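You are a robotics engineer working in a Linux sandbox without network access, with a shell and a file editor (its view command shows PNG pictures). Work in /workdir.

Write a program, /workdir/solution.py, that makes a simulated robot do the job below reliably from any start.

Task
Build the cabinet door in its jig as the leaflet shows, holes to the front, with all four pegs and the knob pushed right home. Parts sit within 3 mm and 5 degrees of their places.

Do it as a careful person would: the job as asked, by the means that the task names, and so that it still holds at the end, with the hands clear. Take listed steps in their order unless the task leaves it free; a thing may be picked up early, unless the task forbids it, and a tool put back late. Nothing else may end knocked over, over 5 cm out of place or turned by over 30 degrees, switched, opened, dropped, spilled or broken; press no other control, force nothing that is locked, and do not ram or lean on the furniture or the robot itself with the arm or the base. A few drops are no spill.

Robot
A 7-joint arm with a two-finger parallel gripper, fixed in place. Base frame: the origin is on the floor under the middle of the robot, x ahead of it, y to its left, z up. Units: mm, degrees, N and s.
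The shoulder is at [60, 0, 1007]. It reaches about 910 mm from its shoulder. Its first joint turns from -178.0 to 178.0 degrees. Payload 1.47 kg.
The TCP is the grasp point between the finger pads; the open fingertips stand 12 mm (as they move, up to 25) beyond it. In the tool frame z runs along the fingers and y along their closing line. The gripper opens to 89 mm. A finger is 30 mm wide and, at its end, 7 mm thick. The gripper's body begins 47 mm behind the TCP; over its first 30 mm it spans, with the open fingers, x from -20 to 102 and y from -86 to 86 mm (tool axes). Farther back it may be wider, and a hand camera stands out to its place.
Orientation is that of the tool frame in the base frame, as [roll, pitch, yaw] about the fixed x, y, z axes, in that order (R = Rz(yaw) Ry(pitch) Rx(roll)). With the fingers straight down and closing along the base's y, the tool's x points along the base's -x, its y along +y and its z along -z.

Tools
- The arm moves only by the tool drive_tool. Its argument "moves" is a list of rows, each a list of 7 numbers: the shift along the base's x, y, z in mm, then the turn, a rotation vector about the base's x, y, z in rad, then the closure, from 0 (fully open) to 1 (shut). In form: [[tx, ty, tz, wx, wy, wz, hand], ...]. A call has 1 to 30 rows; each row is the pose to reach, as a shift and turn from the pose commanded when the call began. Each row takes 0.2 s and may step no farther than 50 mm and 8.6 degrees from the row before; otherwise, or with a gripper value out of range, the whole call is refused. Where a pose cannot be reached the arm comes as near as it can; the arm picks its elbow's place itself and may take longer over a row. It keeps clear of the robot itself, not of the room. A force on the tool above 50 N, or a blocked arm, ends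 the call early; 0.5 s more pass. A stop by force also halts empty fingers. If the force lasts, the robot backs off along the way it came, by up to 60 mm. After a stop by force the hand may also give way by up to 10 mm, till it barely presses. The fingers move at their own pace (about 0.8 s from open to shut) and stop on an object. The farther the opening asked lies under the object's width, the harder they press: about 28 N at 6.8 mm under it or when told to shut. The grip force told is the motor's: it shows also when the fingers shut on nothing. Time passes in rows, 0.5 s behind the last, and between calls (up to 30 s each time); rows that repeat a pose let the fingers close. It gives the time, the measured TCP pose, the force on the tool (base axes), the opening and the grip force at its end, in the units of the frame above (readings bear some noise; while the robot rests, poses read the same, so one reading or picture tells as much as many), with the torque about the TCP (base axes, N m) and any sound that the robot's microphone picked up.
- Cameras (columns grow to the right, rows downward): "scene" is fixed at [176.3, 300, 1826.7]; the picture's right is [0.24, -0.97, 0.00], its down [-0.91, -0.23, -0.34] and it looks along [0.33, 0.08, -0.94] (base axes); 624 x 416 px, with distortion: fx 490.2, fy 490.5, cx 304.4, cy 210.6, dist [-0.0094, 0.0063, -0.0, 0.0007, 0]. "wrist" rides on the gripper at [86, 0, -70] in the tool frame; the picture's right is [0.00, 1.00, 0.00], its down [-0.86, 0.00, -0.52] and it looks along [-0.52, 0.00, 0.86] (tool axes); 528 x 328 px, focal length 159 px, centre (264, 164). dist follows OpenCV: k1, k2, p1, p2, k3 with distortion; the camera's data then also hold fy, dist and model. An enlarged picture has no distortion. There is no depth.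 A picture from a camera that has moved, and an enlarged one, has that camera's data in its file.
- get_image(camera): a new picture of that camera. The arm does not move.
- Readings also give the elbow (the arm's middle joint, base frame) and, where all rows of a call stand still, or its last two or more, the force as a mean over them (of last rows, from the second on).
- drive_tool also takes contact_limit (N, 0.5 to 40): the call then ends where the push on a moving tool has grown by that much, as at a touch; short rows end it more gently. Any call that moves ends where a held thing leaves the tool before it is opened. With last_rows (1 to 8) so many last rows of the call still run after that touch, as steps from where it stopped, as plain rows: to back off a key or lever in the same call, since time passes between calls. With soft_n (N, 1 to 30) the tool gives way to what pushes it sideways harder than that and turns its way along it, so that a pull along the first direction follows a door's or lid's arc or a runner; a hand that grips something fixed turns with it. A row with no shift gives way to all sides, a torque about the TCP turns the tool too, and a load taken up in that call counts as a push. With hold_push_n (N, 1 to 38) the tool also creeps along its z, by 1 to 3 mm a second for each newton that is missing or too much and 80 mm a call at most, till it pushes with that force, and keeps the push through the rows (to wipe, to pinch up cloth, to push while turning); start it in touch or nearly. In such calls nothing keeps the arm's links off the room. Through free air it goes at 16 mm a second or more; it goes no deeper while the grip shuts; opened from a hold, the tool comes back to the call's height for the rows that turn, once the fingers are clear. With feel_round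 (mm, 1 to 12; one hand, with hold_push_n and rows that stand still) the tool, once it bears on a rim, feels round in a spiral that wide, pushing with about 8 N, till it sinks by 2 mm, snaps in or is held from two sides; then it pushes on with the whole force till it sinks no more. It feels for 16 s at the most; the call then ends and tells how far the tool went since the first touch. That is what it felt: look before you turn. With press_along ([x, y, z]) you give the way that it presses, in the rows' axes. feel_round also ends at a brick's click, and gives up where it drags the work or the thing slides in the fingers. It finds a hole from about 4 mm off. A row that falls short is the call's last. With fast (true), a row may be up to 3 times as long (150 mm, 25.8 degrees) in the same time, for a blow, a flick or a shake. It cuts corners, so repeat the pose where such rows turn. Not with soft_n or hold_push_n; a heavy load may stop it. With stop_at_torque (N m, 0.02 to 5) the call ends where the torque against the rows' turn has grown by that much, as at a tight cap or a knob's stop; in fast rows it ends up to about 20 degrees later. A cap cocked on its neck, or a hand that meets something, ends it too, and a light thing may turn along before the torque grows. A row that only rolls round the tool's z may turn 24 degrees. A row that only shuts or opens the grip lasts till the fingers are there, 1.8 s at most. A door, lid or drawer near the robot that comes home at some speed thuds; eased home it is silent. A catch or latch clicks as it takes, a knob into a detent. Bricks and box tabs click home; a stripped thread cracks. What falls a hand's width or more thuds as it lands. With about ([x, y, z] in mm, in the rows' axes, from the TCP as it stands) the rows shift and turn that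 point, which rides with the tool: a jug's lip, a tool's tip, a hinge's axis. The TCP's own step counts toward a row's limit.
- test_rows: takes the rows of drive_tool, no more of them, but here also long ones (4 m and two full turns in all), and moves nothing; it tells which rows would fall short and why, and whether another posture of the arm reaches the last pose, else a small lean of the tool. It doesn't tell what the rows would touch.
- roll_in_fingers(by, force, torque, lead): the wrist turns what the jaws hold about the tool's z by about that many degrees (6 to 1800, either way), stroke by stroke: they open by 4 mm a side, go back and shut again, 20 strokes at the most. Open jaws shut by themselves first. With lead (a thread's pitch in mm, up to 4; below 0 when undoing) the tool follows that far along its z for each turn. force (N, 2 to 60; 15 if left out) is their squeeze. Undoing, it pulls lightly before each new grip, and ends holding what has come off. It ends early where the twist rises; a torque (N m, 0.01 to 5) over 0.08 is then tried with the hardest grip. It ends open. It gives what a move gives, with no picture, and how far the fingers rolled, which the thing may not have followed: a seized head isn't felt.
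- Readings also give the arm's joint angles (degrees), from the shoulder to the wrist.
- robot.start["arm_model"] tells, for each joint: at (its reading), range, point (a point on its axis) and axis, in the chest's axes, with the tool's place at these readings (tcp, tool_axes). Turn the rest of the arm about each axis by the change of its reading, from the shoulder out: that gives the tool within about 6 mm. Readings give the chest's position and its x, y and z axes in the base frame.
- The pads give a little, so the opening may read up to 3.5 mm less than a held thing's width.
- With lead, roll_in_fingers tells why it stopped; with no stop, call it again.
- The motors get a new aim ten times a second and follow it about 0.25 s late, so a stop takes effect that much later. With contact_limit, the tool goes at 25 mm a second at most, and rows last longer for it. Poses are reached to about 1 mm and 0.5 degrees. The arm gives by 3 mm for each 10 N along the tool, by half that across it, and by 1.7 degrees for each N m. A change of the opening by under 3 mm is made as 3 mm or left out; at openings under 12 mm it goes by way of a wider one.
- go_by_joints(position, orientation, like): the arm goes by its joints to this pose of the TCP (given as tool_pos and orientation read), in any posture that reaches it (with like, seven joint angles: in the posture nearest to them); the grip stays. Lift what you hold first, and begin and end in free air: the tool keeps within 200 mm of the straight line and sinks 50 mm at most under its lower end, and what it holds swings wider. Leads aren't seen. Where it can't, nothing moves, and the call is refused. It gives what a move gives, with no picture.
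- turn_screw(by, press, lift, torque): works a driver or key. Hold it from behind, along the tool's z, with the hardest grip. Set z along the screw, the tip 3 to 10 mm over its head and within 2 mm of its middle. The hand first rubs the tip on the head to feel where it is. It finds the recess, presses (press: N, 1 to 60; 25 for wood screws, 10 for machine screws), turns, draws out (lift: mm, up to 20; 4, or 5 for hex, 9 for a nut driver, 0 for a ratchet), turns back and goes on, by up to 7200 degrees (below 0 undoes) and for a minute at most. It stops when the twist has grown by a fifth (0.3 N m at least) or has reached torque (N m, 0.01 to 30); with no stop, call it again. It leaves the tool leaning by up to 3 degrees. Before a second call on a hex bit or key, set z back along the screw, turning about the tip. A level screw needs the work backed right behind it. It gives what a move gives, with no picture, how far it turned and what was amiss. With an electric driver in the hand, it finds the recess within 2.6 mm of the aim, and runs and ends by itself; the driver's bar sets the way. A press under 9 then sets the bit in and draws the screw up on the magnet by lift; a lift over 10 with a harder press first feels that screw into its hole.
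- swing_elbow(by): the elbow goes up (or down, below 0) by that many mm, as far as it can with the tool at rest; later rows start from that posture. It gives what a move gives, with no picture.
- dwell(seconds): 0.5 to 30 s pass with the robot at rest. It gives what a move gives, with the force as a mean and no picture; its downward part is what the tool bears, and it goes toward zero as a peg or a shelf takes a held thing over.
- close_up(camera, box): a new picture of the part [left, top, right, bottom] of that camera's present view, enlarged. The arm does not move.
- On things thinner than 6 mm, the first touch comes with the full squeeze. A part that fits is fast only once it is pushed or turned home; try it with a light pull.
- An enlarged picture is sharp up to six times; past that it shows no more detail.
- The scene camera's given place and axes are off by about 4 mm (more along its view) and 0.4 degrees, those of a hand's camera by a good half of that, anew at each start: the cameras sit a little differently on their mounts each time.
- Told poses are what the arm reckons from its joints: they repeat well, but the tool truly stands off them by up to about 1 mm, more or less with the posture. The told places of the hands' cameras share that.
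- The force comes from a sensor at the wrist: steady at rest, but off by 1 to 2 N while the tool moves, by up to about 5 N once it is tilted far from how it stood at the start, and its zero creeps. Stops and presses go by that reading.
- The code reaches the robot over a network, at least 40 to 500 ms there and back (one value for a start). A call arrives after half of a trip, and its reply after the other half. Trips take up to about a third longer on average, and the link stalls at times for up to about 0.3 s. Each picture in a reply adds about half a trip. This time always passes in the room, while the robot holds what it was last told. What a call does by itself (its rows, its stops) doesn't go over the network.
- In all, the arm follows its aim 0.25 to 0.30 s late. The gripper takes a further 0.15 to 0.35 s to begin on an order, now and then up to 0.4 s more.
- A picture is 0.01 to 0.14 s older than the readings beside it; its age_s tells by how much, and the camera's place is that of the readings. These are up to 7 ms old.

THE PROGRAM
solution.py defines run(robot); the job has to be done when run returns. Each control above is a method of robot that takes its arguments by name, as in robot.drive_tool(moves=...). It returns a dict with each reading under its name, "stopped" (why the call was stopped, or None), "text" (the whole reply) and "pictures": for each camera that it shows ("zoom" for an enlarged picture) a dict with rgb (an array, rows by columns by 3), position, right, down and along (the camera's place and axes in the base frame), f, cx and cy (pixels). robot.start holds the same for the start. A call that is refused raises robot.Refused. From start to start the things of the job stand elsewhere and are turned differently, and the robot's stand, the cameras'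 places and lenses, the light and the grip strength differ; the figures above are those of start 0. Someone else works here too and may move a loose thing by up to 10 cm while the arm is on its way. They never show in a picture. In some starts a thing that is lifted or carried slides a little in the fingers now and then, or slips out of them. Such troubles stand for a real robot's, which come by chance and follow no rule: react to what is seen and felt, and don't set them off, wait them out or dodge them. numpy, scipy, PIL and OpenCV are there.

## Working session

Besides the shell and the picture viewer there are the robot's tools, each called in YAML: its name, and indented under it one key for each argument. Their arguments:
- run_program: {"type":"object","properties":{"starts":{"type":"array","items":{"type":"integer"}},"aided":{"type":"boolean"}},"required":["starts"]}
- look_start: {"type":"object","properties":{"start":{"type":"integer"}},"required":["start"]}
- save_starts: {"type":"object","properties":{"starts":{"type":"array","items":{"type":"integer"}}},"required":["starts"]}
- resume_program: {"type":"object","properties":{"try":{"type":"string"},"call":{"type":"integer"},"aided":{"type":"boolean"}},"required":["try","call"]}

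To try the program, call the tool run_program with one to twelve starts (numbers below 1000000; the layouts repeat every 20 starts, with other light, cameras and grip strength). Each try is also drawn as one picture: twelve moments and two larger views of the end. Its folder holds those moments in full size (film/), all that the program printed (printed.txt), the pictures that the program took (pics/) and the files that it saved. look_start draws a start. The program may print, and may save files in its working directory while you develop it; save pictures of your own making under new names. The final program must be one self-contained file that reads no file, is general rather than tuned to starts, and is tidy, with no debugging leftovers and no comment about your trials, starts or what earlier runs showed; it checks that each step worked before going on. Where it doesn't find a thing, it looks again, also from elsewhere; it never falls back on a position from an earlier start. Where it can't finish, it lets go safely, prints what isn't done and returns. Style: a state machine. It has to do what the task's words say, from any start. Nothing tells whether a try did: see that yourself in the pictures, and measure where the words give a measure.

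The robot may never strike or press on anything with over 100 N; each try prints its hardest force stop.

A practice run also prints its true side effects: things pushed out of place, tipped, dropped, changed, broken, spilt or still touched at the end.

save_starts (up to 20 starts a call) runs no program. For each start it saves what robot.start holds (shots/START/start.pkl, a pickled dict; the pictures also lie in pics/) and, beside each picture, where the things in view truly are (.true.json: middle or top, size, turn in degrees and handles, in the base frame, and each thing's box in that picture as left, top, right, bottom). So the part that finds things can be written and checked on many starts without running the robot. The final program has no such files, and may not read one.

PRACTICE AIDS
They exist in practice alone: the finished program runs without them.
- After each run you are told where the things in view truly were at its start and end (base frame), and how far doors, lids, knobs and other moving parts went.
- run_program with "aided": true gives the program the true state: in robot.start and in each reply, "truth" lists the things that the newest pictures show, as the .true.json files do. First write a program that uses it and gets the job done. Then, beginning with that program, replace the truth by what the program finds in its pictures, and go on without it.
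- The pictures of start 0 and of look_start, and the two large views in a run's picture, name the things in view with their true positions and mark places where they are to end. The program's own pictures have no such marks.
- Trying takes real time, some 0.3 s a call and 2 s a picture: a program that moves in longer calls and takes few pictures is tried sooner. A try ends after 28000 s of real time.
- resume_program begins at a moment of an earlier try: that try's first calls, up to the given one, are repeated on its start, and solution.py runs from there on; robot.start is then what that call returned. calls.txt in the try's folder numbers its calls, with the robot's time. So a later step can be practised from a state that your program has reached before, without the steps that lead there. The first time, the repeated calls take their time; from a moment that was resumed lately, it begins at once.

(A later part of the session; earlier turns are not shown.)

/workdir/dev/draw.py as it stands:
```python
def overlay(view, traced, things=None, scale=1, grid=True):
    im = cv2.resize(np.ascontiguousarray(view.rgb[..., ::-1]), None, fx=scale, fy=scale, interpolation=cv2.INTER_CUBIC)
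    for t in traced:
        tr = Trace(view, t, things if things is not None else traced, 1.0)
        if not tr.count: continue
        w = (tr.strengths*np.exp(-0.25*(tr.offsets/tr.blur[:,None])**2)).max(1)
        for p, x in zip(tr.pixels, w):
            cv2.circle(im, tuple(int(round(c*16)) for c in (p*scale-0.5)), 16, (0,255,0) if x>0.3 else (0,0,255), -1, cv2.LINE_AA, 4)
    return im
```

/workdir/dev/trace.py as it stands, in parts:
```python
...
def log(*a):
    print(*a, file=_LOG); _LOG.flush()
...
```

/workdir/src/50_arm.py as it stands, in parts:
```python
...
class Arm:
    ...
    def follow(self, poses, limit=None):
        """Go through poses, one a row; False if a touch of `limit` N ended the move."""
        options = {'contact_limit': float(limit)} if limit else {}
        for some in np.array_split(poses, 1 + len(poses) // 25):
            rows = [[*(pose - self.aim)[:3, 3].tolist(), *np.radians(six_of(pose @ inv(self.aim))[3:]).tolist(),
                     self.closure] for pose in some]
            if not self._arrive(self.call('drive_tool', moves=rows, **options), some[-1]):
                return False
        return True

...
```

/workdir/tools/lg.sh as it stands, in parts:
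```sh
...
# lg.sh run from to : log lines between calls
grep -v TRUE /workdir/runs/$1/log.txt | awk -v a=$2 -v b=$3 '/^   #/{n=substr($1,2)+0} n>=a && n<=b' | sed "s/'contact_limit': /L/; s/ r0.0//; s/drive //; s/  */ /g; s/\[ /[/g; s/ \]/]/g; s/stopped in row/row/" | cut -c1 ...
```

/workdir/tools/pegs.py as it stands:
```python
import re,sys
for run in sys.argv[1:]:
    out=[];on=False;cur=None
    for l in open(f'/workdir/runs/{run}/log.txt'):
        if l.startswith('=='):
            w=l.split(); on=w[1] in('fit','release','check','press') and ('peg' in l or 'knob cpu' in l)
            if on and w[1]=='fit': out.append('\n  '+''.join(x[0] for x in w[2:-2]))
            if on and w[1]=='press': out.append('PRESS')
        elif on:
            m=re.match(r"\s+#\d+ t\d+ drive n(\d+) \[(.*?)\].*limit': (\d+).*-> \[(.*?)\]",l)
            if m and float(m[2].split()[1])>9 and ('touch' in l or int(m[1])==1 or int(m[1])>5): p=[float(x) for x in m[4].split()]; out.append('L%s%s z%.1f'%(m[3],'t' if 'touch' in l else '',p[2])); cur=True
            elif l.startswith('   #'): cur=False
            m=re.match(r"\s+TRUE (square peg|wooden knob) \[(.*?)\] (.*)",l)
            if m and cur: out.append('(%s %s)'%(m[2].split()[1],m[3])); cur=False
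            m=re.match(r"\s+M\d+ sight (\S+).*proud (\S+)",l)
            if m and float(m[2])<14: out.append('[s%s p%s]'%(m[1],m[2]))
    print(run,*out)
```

```bash
cd /workdir && ls runs/019_start18 | grep -v jpg; sed -n 444,548p runs/023_start20/log.txt | sed "s/'contact_limit': /L/; s/ r0//; s/drive //; s/  */ /g; s/\[ /[/g; s/ \]/]/g; s/stopped in row/row/" | cut -c1-150
```

```text
calls.txt
film.png
log.txt
printed.txt
solution.py
== approach lower left peg cpu 127 
 #299 t513 n2 [0. 0. 25.] -> [-0.1 1.5 307.6] F [0 0 -1] gap 34.5 
 #300 t516 n14 [239.6 -194.9 -86.] r91 -> [238.6 -194.2 222.] F [-1 0 -2] gap 34.5 
 #301 t519 n9 [0.1 0.1 -125.] -> [239.9 -193.6 97.1] F [0 0 -1] gap 34.5 
 M044 confirm True 81/ 78 PEG at [236.5 -143.6 26.8] d [-0.6 0.1 -0.1] [0. 0.6 0.2] ERR [-0.5 -2.9 0.8]
== grasp lower left peg cpu 128 grip w8 c6 gap 24 [-0.03 0.42 -0.91] HOME
 #303 t521 n1 [0. 0. 0.] -> [239.8 -193.6 97.1] F [0 0 -1] gap 23.5 
 #304 t522 n1 [0.1 0. 0.4] r1 -> [239. -192.7 98.2] F [-1 0 -1] gap 23.5 
 #305 t525 n3 [-1.6 25.2 -54.4] {L8.0} -> [237.6 -168.3 43.6] F [0 0 -1] gap 23.5 
 #306 t527 n6 [-0. 0. -6.] {L4.0} -> [237.8 -168.3 38.1] F [-1 -1 1] gap 23.2 
 #307 t528 n1 [0. -0. 6.] -> [237.5 -168.5 42.9] F [0 0 -1] gap 23.5 
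 #308 t530 n1 [0. 0. 0.] -> [237.6 -168.4 43.] F [0 0 -2] gap 8.1 
 TRUE square peg [236.3 -140. 26.] y2 t90
 #309 t532 n2 [-0. 0. 35.] {L38.0} -> [237.6 -168.8 78.4] F [0 0 -2] gap 8.1 
 TRUE square peg [236.3 -140. 61.] y2 t90
== carry lower left peg cpu 128 
 #310 t535 n4 [-0. 0. 85.] -> [238. -168.9 163.5] F [-1 0 -1] gap 8.1 
 TRUE square peg [236.3 -141.4 147.] y2 t90
 #311 t539 n18 [-114.7 47.8 2.3] r124 -> [122.9 -120.6 165.7] F [0 0 -1] gap 8.1 
 TRUE square peg [108.8 -118.3 138.] y128 t54
 #312 t543 n17 [-121.3 20.4 2.7] r117 -> [1.6 -99.7 168.6] F [0 0 -1] gap 8.1 
 TRUE square peg [15.3 -95. 141.] y-119 t57
 #313 t547 n17 [-129.2 -8.1 3.] r117 -> [-127.7 -108.3 171.2] F [0 0 -1] gap 8.1 
 TRUE square peg [-129. -80.6 155.] y0 t90
 #314 t549 n6 [0. -0. -85.] -> [-128. -108.4 86.] F [0 0 -1] gap 8.1 
 TRUE square peg [-129. -80.6 69.] y0 t90
 M045 sight 0.55 PEG at [-127.9 -83.2 69.8] d [0.1 0.1 -0.2] [-0.2 0. -0.] ERR [1.1 -2.7 0.8] host [-0. 0.2 -0.1 0.2 -0. 0.] proud 71.8
== fit lower left peg cpu 130 
 #317 t553 n2 [-0. 49.8 -0.2] {L6.0} -> [-127.4 -59. 86.3] F [-1 0 -1] gap 8.1 
 TRUE square peg [-128. -31.1 69.] y0 t90
 TRUE square peg [-128.7 -30.3 69.] y0 t90
 M046 sight 0.64 PEG at [-127.2 -33.8 69.9] d [0.2 0. -0.2] [-0.1 0. 0.2] ERR [0.8 -2.7 0.9] host [-0.2 -0.7 -0.2 -0.6 -0. -0.] proud 22.4
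 #320 t555 n1 [-0.6 0.3 0.8] r1 {L6.0} -> [-127.7 -58.2 86.8] F [0 0 -2] gap 8.1 
 TRUE square peg [-128.7 -30.3 70.] y0 t90
 #321 t556 n2 [0. 25. -0.3] {L6.0} -> [-128.4 -48.2 85.4] F [-1 0 -3] gap 8.1 row 2: touch 
 TRUE door panel [61.3 1.5 139.] y0 t90
 TRUE end rail [-129.7 0.1 140.] y0 t90
 TRUE hinge stile [-1. 1. 62.] y0 t90
 TRUE square peg [-129.5 -21.2 69.] y0 t93
 #322 t557 n1 [-0.1 3. -0.6] -> [-128.2 -46.9 85.7] F [-1 -3 -3] gap 8.1 
 TRUE square peg [-129.5 -19.7 69.] y0 t93
 #323 t558 n1 [-0.4 3. -0.8] -> [-128.4 -45.8 85.4] F [0 -9 0] gap 8.1 
 TRUE end rail [-129.7 1.5 140.] y-1 t90
 TRUE square peg [-129.5 -18.3 69.] y-1 t93
 #324 t559 n1 [0.2 1.5 0.7] -> [-128.5 -45.8 85.6] F [1 -12 0] gap 8.1 
 #325 t560 n2 [-0.1 -5.1 -0.3] -> [-128.3 -45.9 85.3] F [-1 -2 -3] gap 8.1 
 TRUE square peg [-129.5 -18.3 69.] y0 t93
 #326 t561 n1 [-0.1 3. -0.4] -> [-128.4 -45.8 85.4] F [1 -8 0] gap 8.1 
 #327 t562 n1 [0.7 3. 0.7] -> [-128.5 -45.6 85.5] F [1 -13 1] gap 8.1 
 #328 t563 n1 [0.8 2.8 0.9] -> [-128.5 -40.5 85.5] F [0 -8 -2] gap 8.1 
 TRUE square peg [-129.5 -14.1 69.] y0 t94
 #329 t564 n1 [0.3 3. -0.4] -> [-128.5 -40.2 85.3] F [1 -13 1] gap 8.1 
 #330 t565 n1 [0.7 2.9 1.] -> [-128.3 -36.8 85.5] F [0 -12 0] gap 8.1 
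 TRUE square peg [-129.6 -9.8 69.] y0 t94
 #331 t566 n1 [0.1 3. 0.2] -> [-128.4 -36.1 85.6] F [1 -17 2] gap 8.1 
 TRUE door panel [-66.7 1.2 139.] y-1 t90
 #332 t567 n1 [0.6 1.5 0.8] -> [-128.4 -35.6 85.6] F [0 -18 0] gap 8.1 
 #333 t568 n1 [0.2 1.5 0.4] -> [-128.5 -34.7 85.3] F [-1 -19 0] gap 8.1 
 #334 t569 n1 [0.1 1.5 0.3] -> [-128.5 -34.2 85.3] F [-1 -20 0] gap 8.1 
 #335 t570 n3 [-3.4 -10.6 -3.7] -> [-128.6 -34.5 84.9] F [0 -1 -2] gap 8.1 
== release lower left peg cpu 130 
 #336 t572 n1 [0. 0. 0.] -> [-128.5 -34.5 86.1] F [0 0 -2] gap 24.1 
 #337 t573 n4 [-0.1 -25.1 54.5] -> [-128.3 -59.9 140.2] F [0 0 -2] gap 24.1 
== check lower left peg cpu 130 
 M047 sight 0.79 PEG at [-128.5 -13.8 69.7] d [-0.7 -2.5 -0.2] [0.1 0. -0.1] ERR [1.1 -4. 0.7] host [-0.6 -0.5 -0.6 -0.5 0. -0.1] proud 2.6
== press lower left peg cpu 131 
 #340 t576 n1 [0. 0. 0.] -> [-128.7 -59.6 140.2] F [0 0 -2] gap 0.0 
 #341 t577 n2 [0.1 -19. -30.5] r5 -> [-128.8 -78.9 109.9] F [0 0 -2] gap 0.0 
 #342 t579 n2 [0.1 14.9 -26.2] {L6.0} -> [-128.2 -63.6 83.3] F [0 0 -2] gap 0.0 
 #343 t580 n1 [0. 3. -0.] -> [-128.8 -61.1 83.3] F [0 0 -2] gap 0.0 
 #344 t581 n1 [0.6 3. -0.1] -> [-128. -58. 83.2] F [0 0 -2] gap 0.0 
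 #345 t582 n1 [-0.1 3. -0.] -> [-128.3 -54.6 83.6] F [0 0 -2] gap 0.0 
 #346 t583 n1 [0. 3. -0.3] -> [-127.6 -52.2 83.4] F [0 -2 -1] gap 0.0 
 #347 t584 n1 [-0.4 3. 0.1] -> [-128.3 -50.5 84.8] F [1 -7 2] gap 0.0 
 #348 t585 n1 [0.7 3. 0.3] -> [-128.9 -47.5 86.] F [0 -6 3] gap 0.0 
 #349 t586 n1 [0.6 3. -0.6] -> [-129.8 -45.6 86.9] F [0 -9 6] gap 0.0 
 #350 t587 n2 [-2.6 -2.7 4.] -> [-129.9 -45.8 87.2] F [0 -1 -1] gap 0.0 
 #351 t588 n4 [1.2 -18.3 -3.3] -> [-128.4 -64.4 83.3] F [0 0 -2] gap 0.0 
 #352 t590 n2 [-0. -14.8 26.1] -> [-127.9 -78.4 109.4] F [0 0 -2] gap 0.0 
 #353 t591 n1 [0. 0. 0.] -> [-128.2 -78.3 109.5] F [0 0 -2] gap 29.9 
 M048 sight 0.79 PEG at [-128.2 -15.8 69.5] d [0.3 -2. -0.2] [0.1 -0. 0.] ERR [1.4 -6. 0.5] host [-0.5 -0.2 -0.4 -0.4 -0. -0.1] proud 4.8
== press lower left peg cpu 131 
 #356 t594 n1 [0. 0. 0.] -> [-128.2 -78.3 109.5] F [0 0 -2] gap 0.0 
 #357 t594 n1 [0.2 -2.1 -0.2] -> [-128.3 -80.4 109.3] F [0 -1 -2] gap 0.0 
 #358 t596 n2 [0. 14.7 -26.] {L6.0} -> [-127.9 -66.1 83.2] F [0 0 -1] gap 0.0 
 #359 t598 n1 [0. 3. -0.] -> [-128.7 -62.7 83.5] F [0 0 -2] gap 0.0 
 #360 t598 n1 [0.8 3. -0.5] -> [-127.9 -59.5 83.1] F [0 0 -2] gap 0.0 
 #361 t599 n1 [0.1 3. -0.2] -> [-127.2 -57.3 82.3] F [0 0 -2] gap 0.0 
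 #362 t600 n1 [-0.5 3. 0.4] -> [-128. -54.6 83.3] F [0 0 -2] gap 0.0 
 #363 t601 n1 [0.2 3. -0.2] -> [-127.6 -51.8 84.1] F [0 -2 0] gap 0.0 
 #364 t602 n1 [-0.1 3. -0.4] -> [-127.7 -50.7 84.3] F [1 -8 4] gap 0.0 
 #365 t603 n1 [0.4 3. 1.1] -> [-127.7 -46.9 86.4] F [0 -7 4] gap 0.0 
 #366 t604 n1 [0.3 3. -0.8] -> [-127.8 -45.3 87.1] F [2 -12 8] gap 0.0 
 #367 t605 n2 [-0.8 -3.4 4.2] -> [-127.8 -45.4 87.5] F [0 -1 0] gap 0.0 
 #368 t607 n5 [-0.4 -20.6 -3.7] -> [-127.7 -65.8 83.7] F [0 0 -2] gap 0.0 
 #369 t608 n3 [-0. -14.8 26.1] -> [-127.9 -81.1 109.] F [0 0 -2] gap 0.0 
 #370 t610 n1 [0. 0. 0.] -> [-128.1 -81. 109.2] F [0 0 -2] gap 29.9 
 M049 sight 0.72 PEG at [-128.2 -14.8 69.4] d [-0. 1. -0.2] [0.1 0. -0.1] ERR [1.4 -5. 0.4] host [-0.4 -0.4 -0.3 -0.4 -0. -0.1] proud 3.7
== give_up lower left peg cpu 131 
 #373 t614 n13 [106.9 6.7 106.6] r90 -> [-21.2 -74.2 216.2] F [0 0 -2] gap 29.9 
 #374 t618 n13 [61.4 -46. 94.] r90 -> [39.8 -120.1 310.1] F [0 0 -1] gap 29.9 
```

View /workdir/runs/023_start20/m048.jpg

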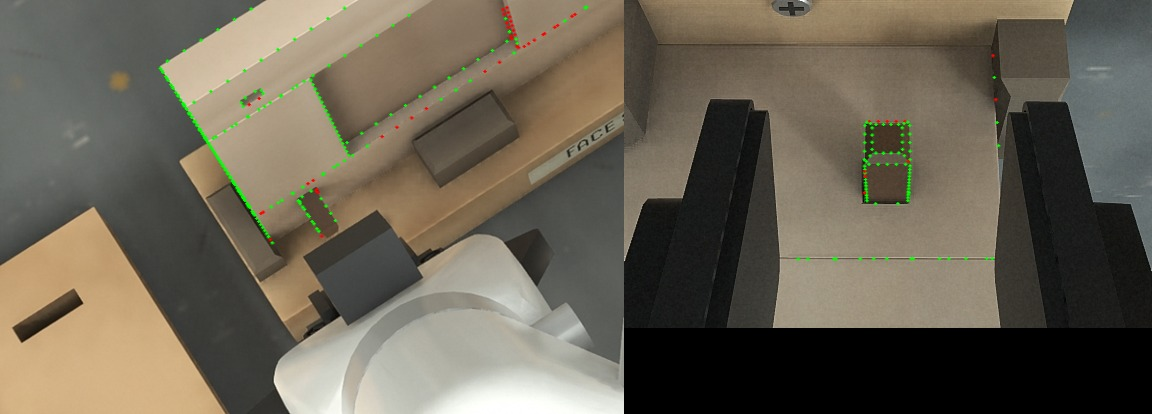

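```bash
cd /workdir && cat > tools/lg.sh <<'E'
#!/bin/sh
# lg.sh run from to [width] [T] : log lines between calls (T: with truth)
(if [ -n "$5" ]; then cat /workdir/runs/$1/log.txt; else grep -v TRUE /workdir/runs/$1/log.txt; fi) | awk -v a=$2 -v b=$3 '/^   #/{n=substr($1,2)+0} n>=a && n<=b' | sed "s/'contact_limit': /L/; s/ r0 / /; s/drive //; s/  */ /g; s/\[ /[/g; s/ \]/]/g; s/stopped in row/row/; s/; the commanded pose is now.*//" | cut -c1-${4:-200}
E
python3 tools/pegs.py 023_start32 023_start21 023_start24 | cut -c1-220; grep -c "== press" runs/023*/log.txt
```

```text
023_start32 
  llp L6t z85.3 (-24.2 y-0 t90) [s0.71 p-0.2] 
  lrp L6t z86.2 (-11.5 y1 t91) [s0.87 p-0.0] 
  ulp [s0.79 p0.6] 
  urp L6 z226.7 (-2.3 y1 t88) [s0.87 p-0.6] 
  k L6 z235.3 (-8.6 y2 t90) [s0.65 p0.4]
023_start21 
  llp L6t z86.6 (-23.1 y-0 t90) [s0.73 p-0.6] 
  lrp L6t z85.9 (-10.4 y-0 t91) [s0.74 p-0.5] 
  ulp L6t z227.4 (-9.7 y-0 t89) [s0.68 p0.5] 
  urp L6t z227.4 (-5.4 y1 t90) [s0.79 p0.3] 
  k [s0.64 p6.1] 
  k L6 z237.2 (-6.1 y1 t90) [s0.57 p1.2]
023_start24 
  llp L6t z83.5 (-20.8 y0 t91) [s0.85 p0.8] PRESS [s0.71 p-0.6] 
  lrp L6t z85.7 (-9.9 y0 t90) [s0.78 p-0.4] 
  ulp L6 z228.7 (-8.8 y-1 t90) [s0.72 p0.8] PRESS [s0.73 p-1.0] 
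  urp L6 z228.5 (-1.7 y0 t86) [s0.78 p0.4] 
  k L6 z235.9 (-10.9 y0 t90) [s0.62 p1.2]
runs/023_start20/log.txt:2
runs/023_start21/log.txt:0
runs/023_start23/log.txt:0
runs/023_start24/log.txt:2
runs/023_start25/log.txt:0
runs/023_start32/log.txt:1
```

```bash
cd /workdir && for r in 023_start24 023_start32; do grep -B1 -A17 "== press" runs/$r/log.txt | grep -v "TRUE [dehm]" | sed "s/'contact_limit': /L/; s/ r0 / /; s/drive //; s/  */ /g; s/\[ /[/g; s/ \]/]/g" | grep -v "F \[-\?[01] -\?[01] " | cut -c1-140; done | head -48
```

```text
 M033 sight 0.85 PEG at [-127.8 -12. 70.1] d [0.2 -0.8 -0.3] [0.1 0. -0.1] err [0.1 -1.8 0.1] host [-0.6 -0.4 -0.2 -0.4 -0. -0.1] proud 0.8
== press lower left peg cpu 66 
 #246 t375 n1 [0. 3. -0.6] -> [-128. -52.2 83.4] F [0 -5 3] gap 0.0 
 #247 t376 n1 [-0. 3. 1.1] -> [-128. -51.9 83.6] F [0 -11 4] gap 0.0 
 #248 t376 n1 [0.1 3. 1.4] -> [-128.1 -51.7 83.8] F [0 -14 3] gap 0.0 
 #249 t377 n1 [0.1 3. 0.9] -> [-128.1 -51.2 83.7] F [0 -22 6] gap 0.0 
 #250 t378 n3 [-0.5 -10.3 -4.] -> [-128. -51.9 83.1] F [0 -2 1] gap 0.0 
 M034 sight 0.71 PEG at [-128.1 -10.4 69.4] d [-0.3 1.6 -0.7] [0.1 0. -0.1] err [-0.3 -0.2 -0.6] host [-1.1 -0.3 0.2 -0.3 0. -0.2] proud -0.
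== approach lower right peg cpu 66 
--
 M043 sight 0.72 PEG at [-127.6 -11.5 209.9] d [0.4 0.2 -0.] [0.1 0. -0.] err [-0.4 -0.6 -0.1] host [-0.4 -0.9 -0.7 -0.5 -0. 0.1] proud 0.8
== press upper left peg cpu 72 
 TRUE square peg [-127.9 -10.2 210.] y0 t92
 TRUE knob stile [-0.6 3. 218.] y0 t88
 TRUE square peg [-127.9 -7.4 210.] y-1 t91
 M021 sight 0.46 PANEL at [-64.8 0.2 142.2] d [0.1 0.1 1.9] [-0.1 0. -0.1] ERR [-0.3 -0.4 3.2] host [-0.7 0.3 -0.1 -0. 0. -0.1] proud 2.8
== press left panel cpu 80 
 #169 t335 n1 [-0.3 -0.5 -2.8] -> [-64.5 0.6 226.7] F [2 0 20] gap 0.0 
```

```bash
cd /workdir && grep -n "^==\|^!!" runs/023_start23/log.txt | sed -n '/knob stile/,$p' | head -12 | cut -c1-120; n=$(grep -n "== grasp knob stile" runs/023_start23/log.txt | head -1 | cut -d: -f1); sed -n "$n,\$p" runs/023_start23/log.txt | head -62 | grep -v "TRUE [dehmsw]" | sed "s/'contact_limit': /L/; s/ r0 / /; s/drive //; s/  */ /g; s/\[ /[/g; s/ \]/]/g" | cut -c1-170
```

```text
270:== approach knob stile cpu 60 
274:== grasp knob stile cpu 60 grip w19 c0 gap 35 [-0.  0. -1.] HOME
282:== carry knob stile cpu 60 
287:!! TROUBLE stopped in row 4: the held thing left the tool; the commanded pose is now the measured one
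288:== recover knob stile cpu 60 
291:== look_around knob stile cpu 60 
303:== approach knob stile cpu 82 
327:== grasp knob stile cpu 542 grip w45 c50 gap 50 [ 0.  0. -1.] perch
334:!! TROUBLE the fingers met something
335:== recover knob stile cpu 542 
337:== look_around knob stile cpu 542 
349:== approach knob stile cpu 565 
== grasp knob stile cpu 60 grip w19 c0 gap 35 [-0. 0. -1.] HOME
 #180 t362 n1 [0. 0. 0.] -> [-10.2 -150.7 91.8] F [-1 0 0] gap 34.8 
 #181 t363 n1 [-0.8 0.2 0.2] -> [-11.1 -149.8 92.] F [0 0 0] gap 34.8 
 #182 t367 n3 [-0. 0. -60.] {L8.0} -> [-11.4 -150.2 31.7] F [-1 0 0] gap 34.8 
 #183 t368 n1 [0. 0. 0.] -> [-11.4 -150.3 31.9] F [0 0 0] gap 18.8 
 TRUE knob stile [-10.2 -150. 23.] y-0 t90
 #184 t371 n2 [-0. 0. 35.] {L38.0} -> [-11.4 -150.2 66.8] F [0 0 -2] gap 18.8 
 TRUE knob stile [-10.9 -149.3 58.] y-0 t90
== carry knob stile cpu 60 
 #185 t372 n1 [0. -0. 25.] -> [-11.4 -150.7 92.] F [0 0 -2] gap 18.8 
 TRUE knob stile [-10.2 -150. 83.] y-0 t90
 #186 t374 n5 [11.5 100.5 169.8] -> [-3.7 -72.4 201.6] F [-1 1 0] gap 0.0 stopped in row 4: the held thing left the tool; the commanded pose is now the measured one 
 TRUE knob stile [-7.2 -77.9 9.] y-3 t0
!! TROUBLE stopped in row 4: the held thing left the tool; the commanded pose is now the measured one
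== recover knob stile cpu 60 
 #187 t376 n1 [0. 0. 0.] -> [-3.7 -72.3 201.6] F [0 0 0] gap 12.8 
 #188 t379 n3 [0.5 -0.1 50.] {L25.0} -> [-3.8 -72.9 251.9] F [-1 0 0] gap 12.8 
== look_around knob stile cpu 60 
 #189 t380 n2 [0. 0. 25.] -> [-3. -72.7 277.1] F [-1 0 0] gap 12.8 
 #190 t384 n14 [43.8 -47.1 33.1] r92 -> [40.5 -119.8 309.6] F [-1 0 0] gap 12.8 
 #191 t386 swing -> [40.8 -119.6 309.7] F [-1 0 0] gap 12.8 [5 -28 21 136 24 48 -32]
 #192 t388 n1 [0. 0. 0.] -> [40.6 -119.6 309.7] F [-1 0 0] gap 88.8 
 #196 t392 n5 [-40.5 139.7 10.2] r25 -> [0.5 20.6 320.5] F [-1 0 0] gap 88.8 
 #199 t399 n19 [-120.2 -250.3 -65.2] r131 -> [-119.9 -229.8 254.1] F [0 0 0] gap 88.8 
 #202 t405 n19 [168.7 64.8 16.5] r131 -> [48.7 -165.2 271.1] F [0 0 0] gap 88.8 
 #203 t410 n19 [251.3 -64.9 -16.3] r131 -> [300.4 -229.9 255.6] F [-1 1 0] gap 88.8 
 M027 stock 6 mounts [array([-2.5, 0.5, 1. , 0.1, 0.1, -0.1]), array([3.7, 8.9, -1.2, 0.3, 0.1, -0.2])] 
 found KNOB 0.37 [374. -140. 32. -89. -0. -0.] err [0.7 1. -0.]
 found KNOB_STILE 0.67 [-8. -78. 10. -89. 2. -2.] err [-0.4 -0.3 0.6]
== approach knob stile cpu 82 
 #208 t447 n8 [-240.3 118.9 -115.5] r42 -> [59.3 -111.3 139.6] F [0 0 0] gap 88.8 
 #209 t448 n4 [9.7 28.5 -50.] -> [69.3 -83.3 88.6] F [0 -1 -1] gap 88.8 
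 M028 confirm True 72/ 71 KNOB_STILE at [-7.4 -78.5 10.] d [0.2 -0.3 0.5] [-0.5 -0. -0.] err [-0.2 -0.6 1.]
 #211 t481 n3 [-9.6 -28.4 50.] -> [59.2 -111.8 139.4] F [-1 0 0] gap 88.8 
 #212 t482 n1 [-26.4 1.4 2.4] -> [33.4 -110.3 141.6] F [0 0 0] gap 88.8 
 #213 t484 n4 [8.2 28.9 -50.] -> [41.3 -81.9 92.9] F [-2 -6 4] gap 88.8 
 M029 confirm True 81/ 76 KNOB_STILE at [-7.3 -78.3 10.] d [0.1 0.3 -0.1] [-0. -0.1 0.] err [-0.1 -0.4 1.]
== grasp knob stile cpu 542 grip w45 c50 gap 50 [0. 0. -1.] perch
 #215 t517 n1 [0. 0. 0.] -> [41.6 -81. 91.6] F [-1 0 -1] gap 50.0 
 #216 t518 n1 [0. 0.4 -0.2] -> [41.6 -81.1 91.7] F [-1 0 0] gap 50.0 
 #217 t521 n3 [0.1 0. -60.] {L8.0} -> [41.3 -80.7 38.1] F [0 0 0] gap 50.0 stopped in row 3: touch 
!! TROUBLE the fingers met something
== recover knob stile cpu 542 
```

```bash
cd /workdir && n=$(grep -n "== grasp knob stile" runs/023_start25/log.txt | head -1 | cut -d: -f1); sed -n "$n,\$p" runs/023_start25/log.txt | head -84 | grep -v "TRUE [dehmsw]" | sed "s/'contact_limit': /L/; s/ r0 / /; s/drive //; s/  */ /g; s/\[ /[/g; s/ \]/]/g; s/; the commanded.*//" | cut -c1-230 | grep -v "gap 88.[678] $"
```

```text
== grasp knob stile cpu 85 grip w19 c0 gap 35 [0. -0. -1.] HOME
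 #182 t306 n1 [0. 0. 0.] -> [5.8 -160.2 91.8] F [0 0 0] gap 34.8 
 #183 t307 n1 [0.3 -0. 1.] -> [5.6 -160.3 92.6] F [0 0 0] gap 34.8 
 #184 t310 n3 [0.1 -0. -60.] {L8.0} -> [6.6 -160.4 32.6] F [0 0 0] gap 34.8 
 #185 t311 n1 [0. 0. 0.] -> [6.5 -160.7 32.7] F [0 0 0] gap 18.7 
 TRUE knob stile [6. -159.7 23.] y1 t90
 #186 t313 n2 [0. 0. 35.] {L38.0} -> [6.5 -160.1 68.3] F [0 0 -2] gap 18.7 
 TRUE knob stile [6. -159.7 58.] y1 t90
== carry knob stile cpu 85 
 #187 t314 n1 [0. -0. 25.] -> [6.2 -160.2 92.5] F [0 0 -2] gap 18.7 
 TRUE knob stile [5.3 -160.4 82.] y1 t90
 #188 t316 n6 [-6.3 110.4 168.9] r1 -> [-4.9 -65. 227.1] F [0 0 0] gap 0.0 heard: thud / stopped in row 5: the held thing left the tool
 TRUE knob stile [-7.5 -113.8 10.] y5 t180
!! TROUBLE stopped in row 5: the held thing left the tool
== recover knob stile cpu 85 
 #189 t317 n1 [0. 0. 0.] -> [-5.2 -64.7 227.2] F [0 0 0] gap 12.7 
 #190 t320 n3 [1. -0.1 50.] {L25.0} -> [-4. -65.1 277.2] F [0 0 0] gap 12.7 
== look_around knob stile cpu 85 
 #191 t321 n2 [0. 0. 25.] -> [-3.7 -65.2 302.3] F [0 0 0] gap 12.7 
 #192 t325 n14 [44. -54.9 7.8] r93 -> [39.8 -120. 309.9] F [0 1 1] gap 12.7 
 #193 t326 swing -> [40. -119.7 309.5] F [0 1 1] gap 12.7 [17 -41 15 146 20 51 -24]
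 #194 t328 n1 [0. 0. 0.] -> [40. -119.7 309.5] F [0 1 1] gap 88.9 
 #198 t331 n5 [-40. 139.8 10.3] r25 -> [0.1 20.4 320.1] F [0 0 0] gap 88.9 
 #201 t336 n19 [-120. -250.2 -65.] r131 -> [-119.4 -230.4 255.1] F [1 1 0] gap 88.9 
 #204 t341 n19 [172.6 70.7 6.9] r131 -> [52.9 -159.2 262.6] F [0 0 0] gap 88.9 
 #205 t345 n19 [247.2 -70.6 -6.9] r131 -> [300.2 -230.7 255.4] F [0 0 0] gap 88.9 
 M027 stock 6 mounts [array([1. , -0.7, -3. , 0. , -0.2, -0.]), array([2.7, 6.4, -1.7, -0.2, -0.1, 0.4])] 
 found KNOB_STILE 0.73 [-8. -113. 10. 90. 4. 4.] err ?
 found KNOB 0.34 [441. -159. 10. 57. -51. 119.] err ?
== approach knob stile cpu 115 
 #210 t380 n10 [-300.5 116.8 -169.3] r49 -> [-1.3 -113.3 85.2] F [1 0 0] gap 88.9 
 M028 confirm True 93/ 82 KNOB_STILE at [-7.2 -113.8 10.3] d [0.4 -0.4 0.8] [-0.4 -0.1 -0.1] err ?
 #212 t411 n3 [-23.3 -1.7 -0.6] r18 -> [-24. -114.5 85.3] F [1 1 0] gap 88.9 
 M029 confirm True 83/ 78 KNOB_STILE at [-7.2 -113.7 10.2] d [-0. 0.1 -0.1] [0. -0. 0.1] err ?
 #214 t443 n6 [-37.7 -3.2 29.6] r36 -> [-61.2 -117.7 115.4] F [0 2 0] gap 88.9 
 #215 t445 swing -> [-61.1 -118. 115.3] F [0 2 0] gap 88.9 [41 17 39 129 -54 84 153]
 #216 t446 n4 [-0.1 -0. -50.1] -> [-61.9 -118.4 64.8] F [0 2 0] gap 88.9 
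 M030 confirm True 92/ 81 KNOB_STILE at [-8.4 -113.8 10.1] d [-1.2 -0.1 -0.1] [0. -0.1 0.1] err ?
== grasp knob stile cpu 1027 grip w45 c15 gap 61 [0.81 0.07 -0.59] perch
 #218 t478 n1 [0. 0. 0.] -> [-61.7 -118.6 65.1] F [1 2 0] gap 60.8 
 #219 t479 n1 [-1.2 -0.1 -0.2] -> [-62.7 -117.6 65.1] F [0 2 0] gap 60.8 
 #220 t482 n3 [48.4 4. -35.2] {L8.0} -> [-14.1 -114.9 29.5] F [0 2 0] gap 60.8 
 #221 t484 n1 [0. 0. 0.] -> [-14.5 -114.6 29.6] F [0 2 0] gap 44.7 
 #222 t486 n2 [-0. -0. 35.] {L38.0} -> [-14.6 -114.6 64.1] F [1 2 -2] gap 44.7 
 TRUE knob stile [-7.5 -113.8 44.] y5 t180
== carry knob stile cpu 1027 
 #223 t487 n1 [0. 0. 25.] -> [-13.8 -115. 89.3] F [1 2 -2] gap 44.7 
 TRUE knob stile [-6.8 -114.5 69.] y5 t180
 #224 t492 n18 [14.5 0.1 263.8] r123 -> [0.2 -114.3 353.8] F [0 1 0] gap 44.7 
 TRUE knob stile [0.3 -93.3 339.] y-39 t90
 #225 t493 n12 [-0. 0. -170.1] -> [0.6 -114.3 340.4] F [0 1 1] gap 28.9 heard: thud / stopped in row 2: the held thing left the tool
 TRUE knob stile [5.9 -97.5 151.] y-173 t90
!! TROUBLE stopped in row 2: the held thing left the tool
== recover knob stile cpu 1027 
== let_go knob stile cpu 1027 
!! TROUBLE a pose is out of reach
!! TROUBLE a pose is out of reach
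== recover knob stile cpu 1027 
== let_go knob stile cpu 1027 
!! TROUBLE a pose is out of reach
!! TROUBLE a pose is out of reach
== recover knob stile cpu 1027 
== let_go knob stile cpu 1027 
!! TROUBLE a pose is out of reach
!! TROUBLE a pose is out of reach
== recover knob stile cpu 1027 
== let_go knob stile cpu 1027 
!! TROUBLE a pose is out of reach
!! TROUBLE a pose is out of reach
== recover knob stile cpu 1027 
== let_go knob stile cpu 1027 
!! TROUBLE a pose is out of reach
!! TROUBLE a pose is out of reach
== recover knob stile cpu 1027 
== let_go knob stile cpu 1027 
!! TROUBLE a pose is out of reach
!! TROUBLE a pose is out of reach
== recover knob stile cpu 1027 
== let_go knob stile cpu 1027 
!! TROUBLE a pose is out of reach
!! TROUBLE a pose is out of reach
== recover knob stile cpu 1028 
== let_go knob stile cpu 1028 
!! TROUBLE a pose is out of reach
```

View /workdir/runs/023_start25/film.png

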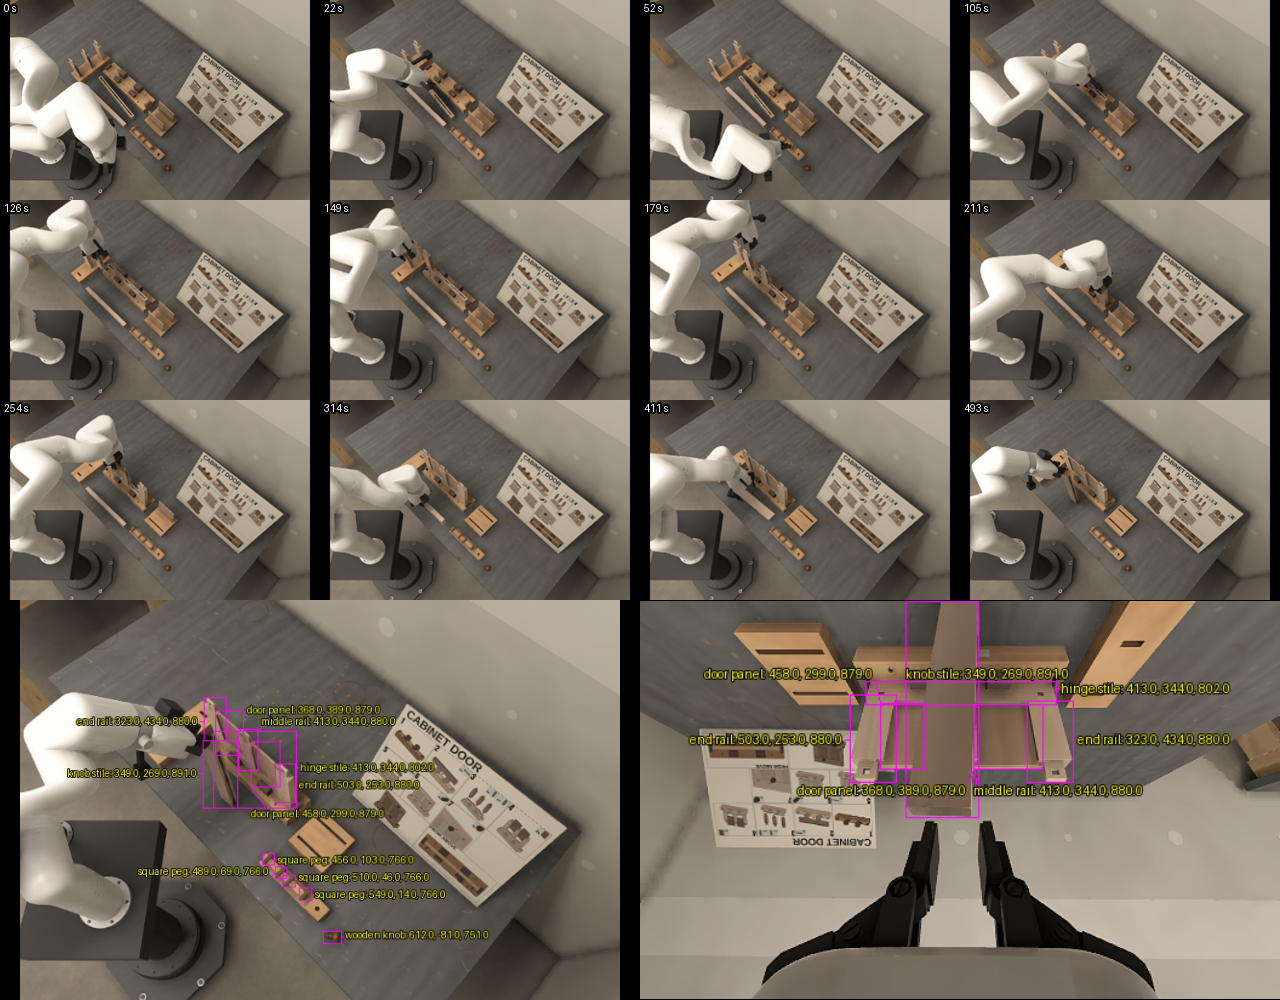

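```bash
cd /workdir && wc -l src/*.py dev/*.py tools/*.py && cat mk.sh
```

```text
    76 src/10_geom.py
   150 src/20_solids.py
    80 src/25_kit.py
   216 src/30_fit.py
   163 src/32_spot.py
    38 src/35_hand.py
   127 src/37_leaflet.py
    79 src/40_kin.py
   221 src/50_arm.py
   178 src/60_bench.py
   246 src/65_plan.py
   398 src/70_build.py
     9 dev/draw.py
    32 dev/e1.py
    50 dev/e2.py
    35 dev/e3.py
    30 dev/e4.py
    35 dev/e5.py
    41 dev/e6.py
    38 dev/explore_lib.py
    35 dev/fault.py
   102 dev/trace.py
    20 dev/xlib.py
    32 tools/data.py
     3 tools/ed.py
    61 tools/fake.py
    20 tools/limbs.py
    47 tools/looks.py
    14 tools/mksights.py
    12 tools/mont.py
    19 tools/one_sight.py
    15 tools/panelreach.py
    17 tools/pegs.py
     6 tools/replay.py
    55 tools/shapefit.py
     7 tools/smoke.py
     8 tools/test_find.py
    37 tools/test_sight.py
    20 tools/test_survey.py
    12 tools/tri.py
  2784 total
#!/bin/sh
# ./mk.sh dev [extra files] -> traced build; ./mk.sh -> final build
cd /workdir
if [ "$1" = dev ]; then shift; cat src/*.py dev/draw.py dev/trace.py "$@" > solution.py; else cat src/*.py > solution.py; fi
python3 -m py_compile solution.py && rm -rf __pycache__
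```

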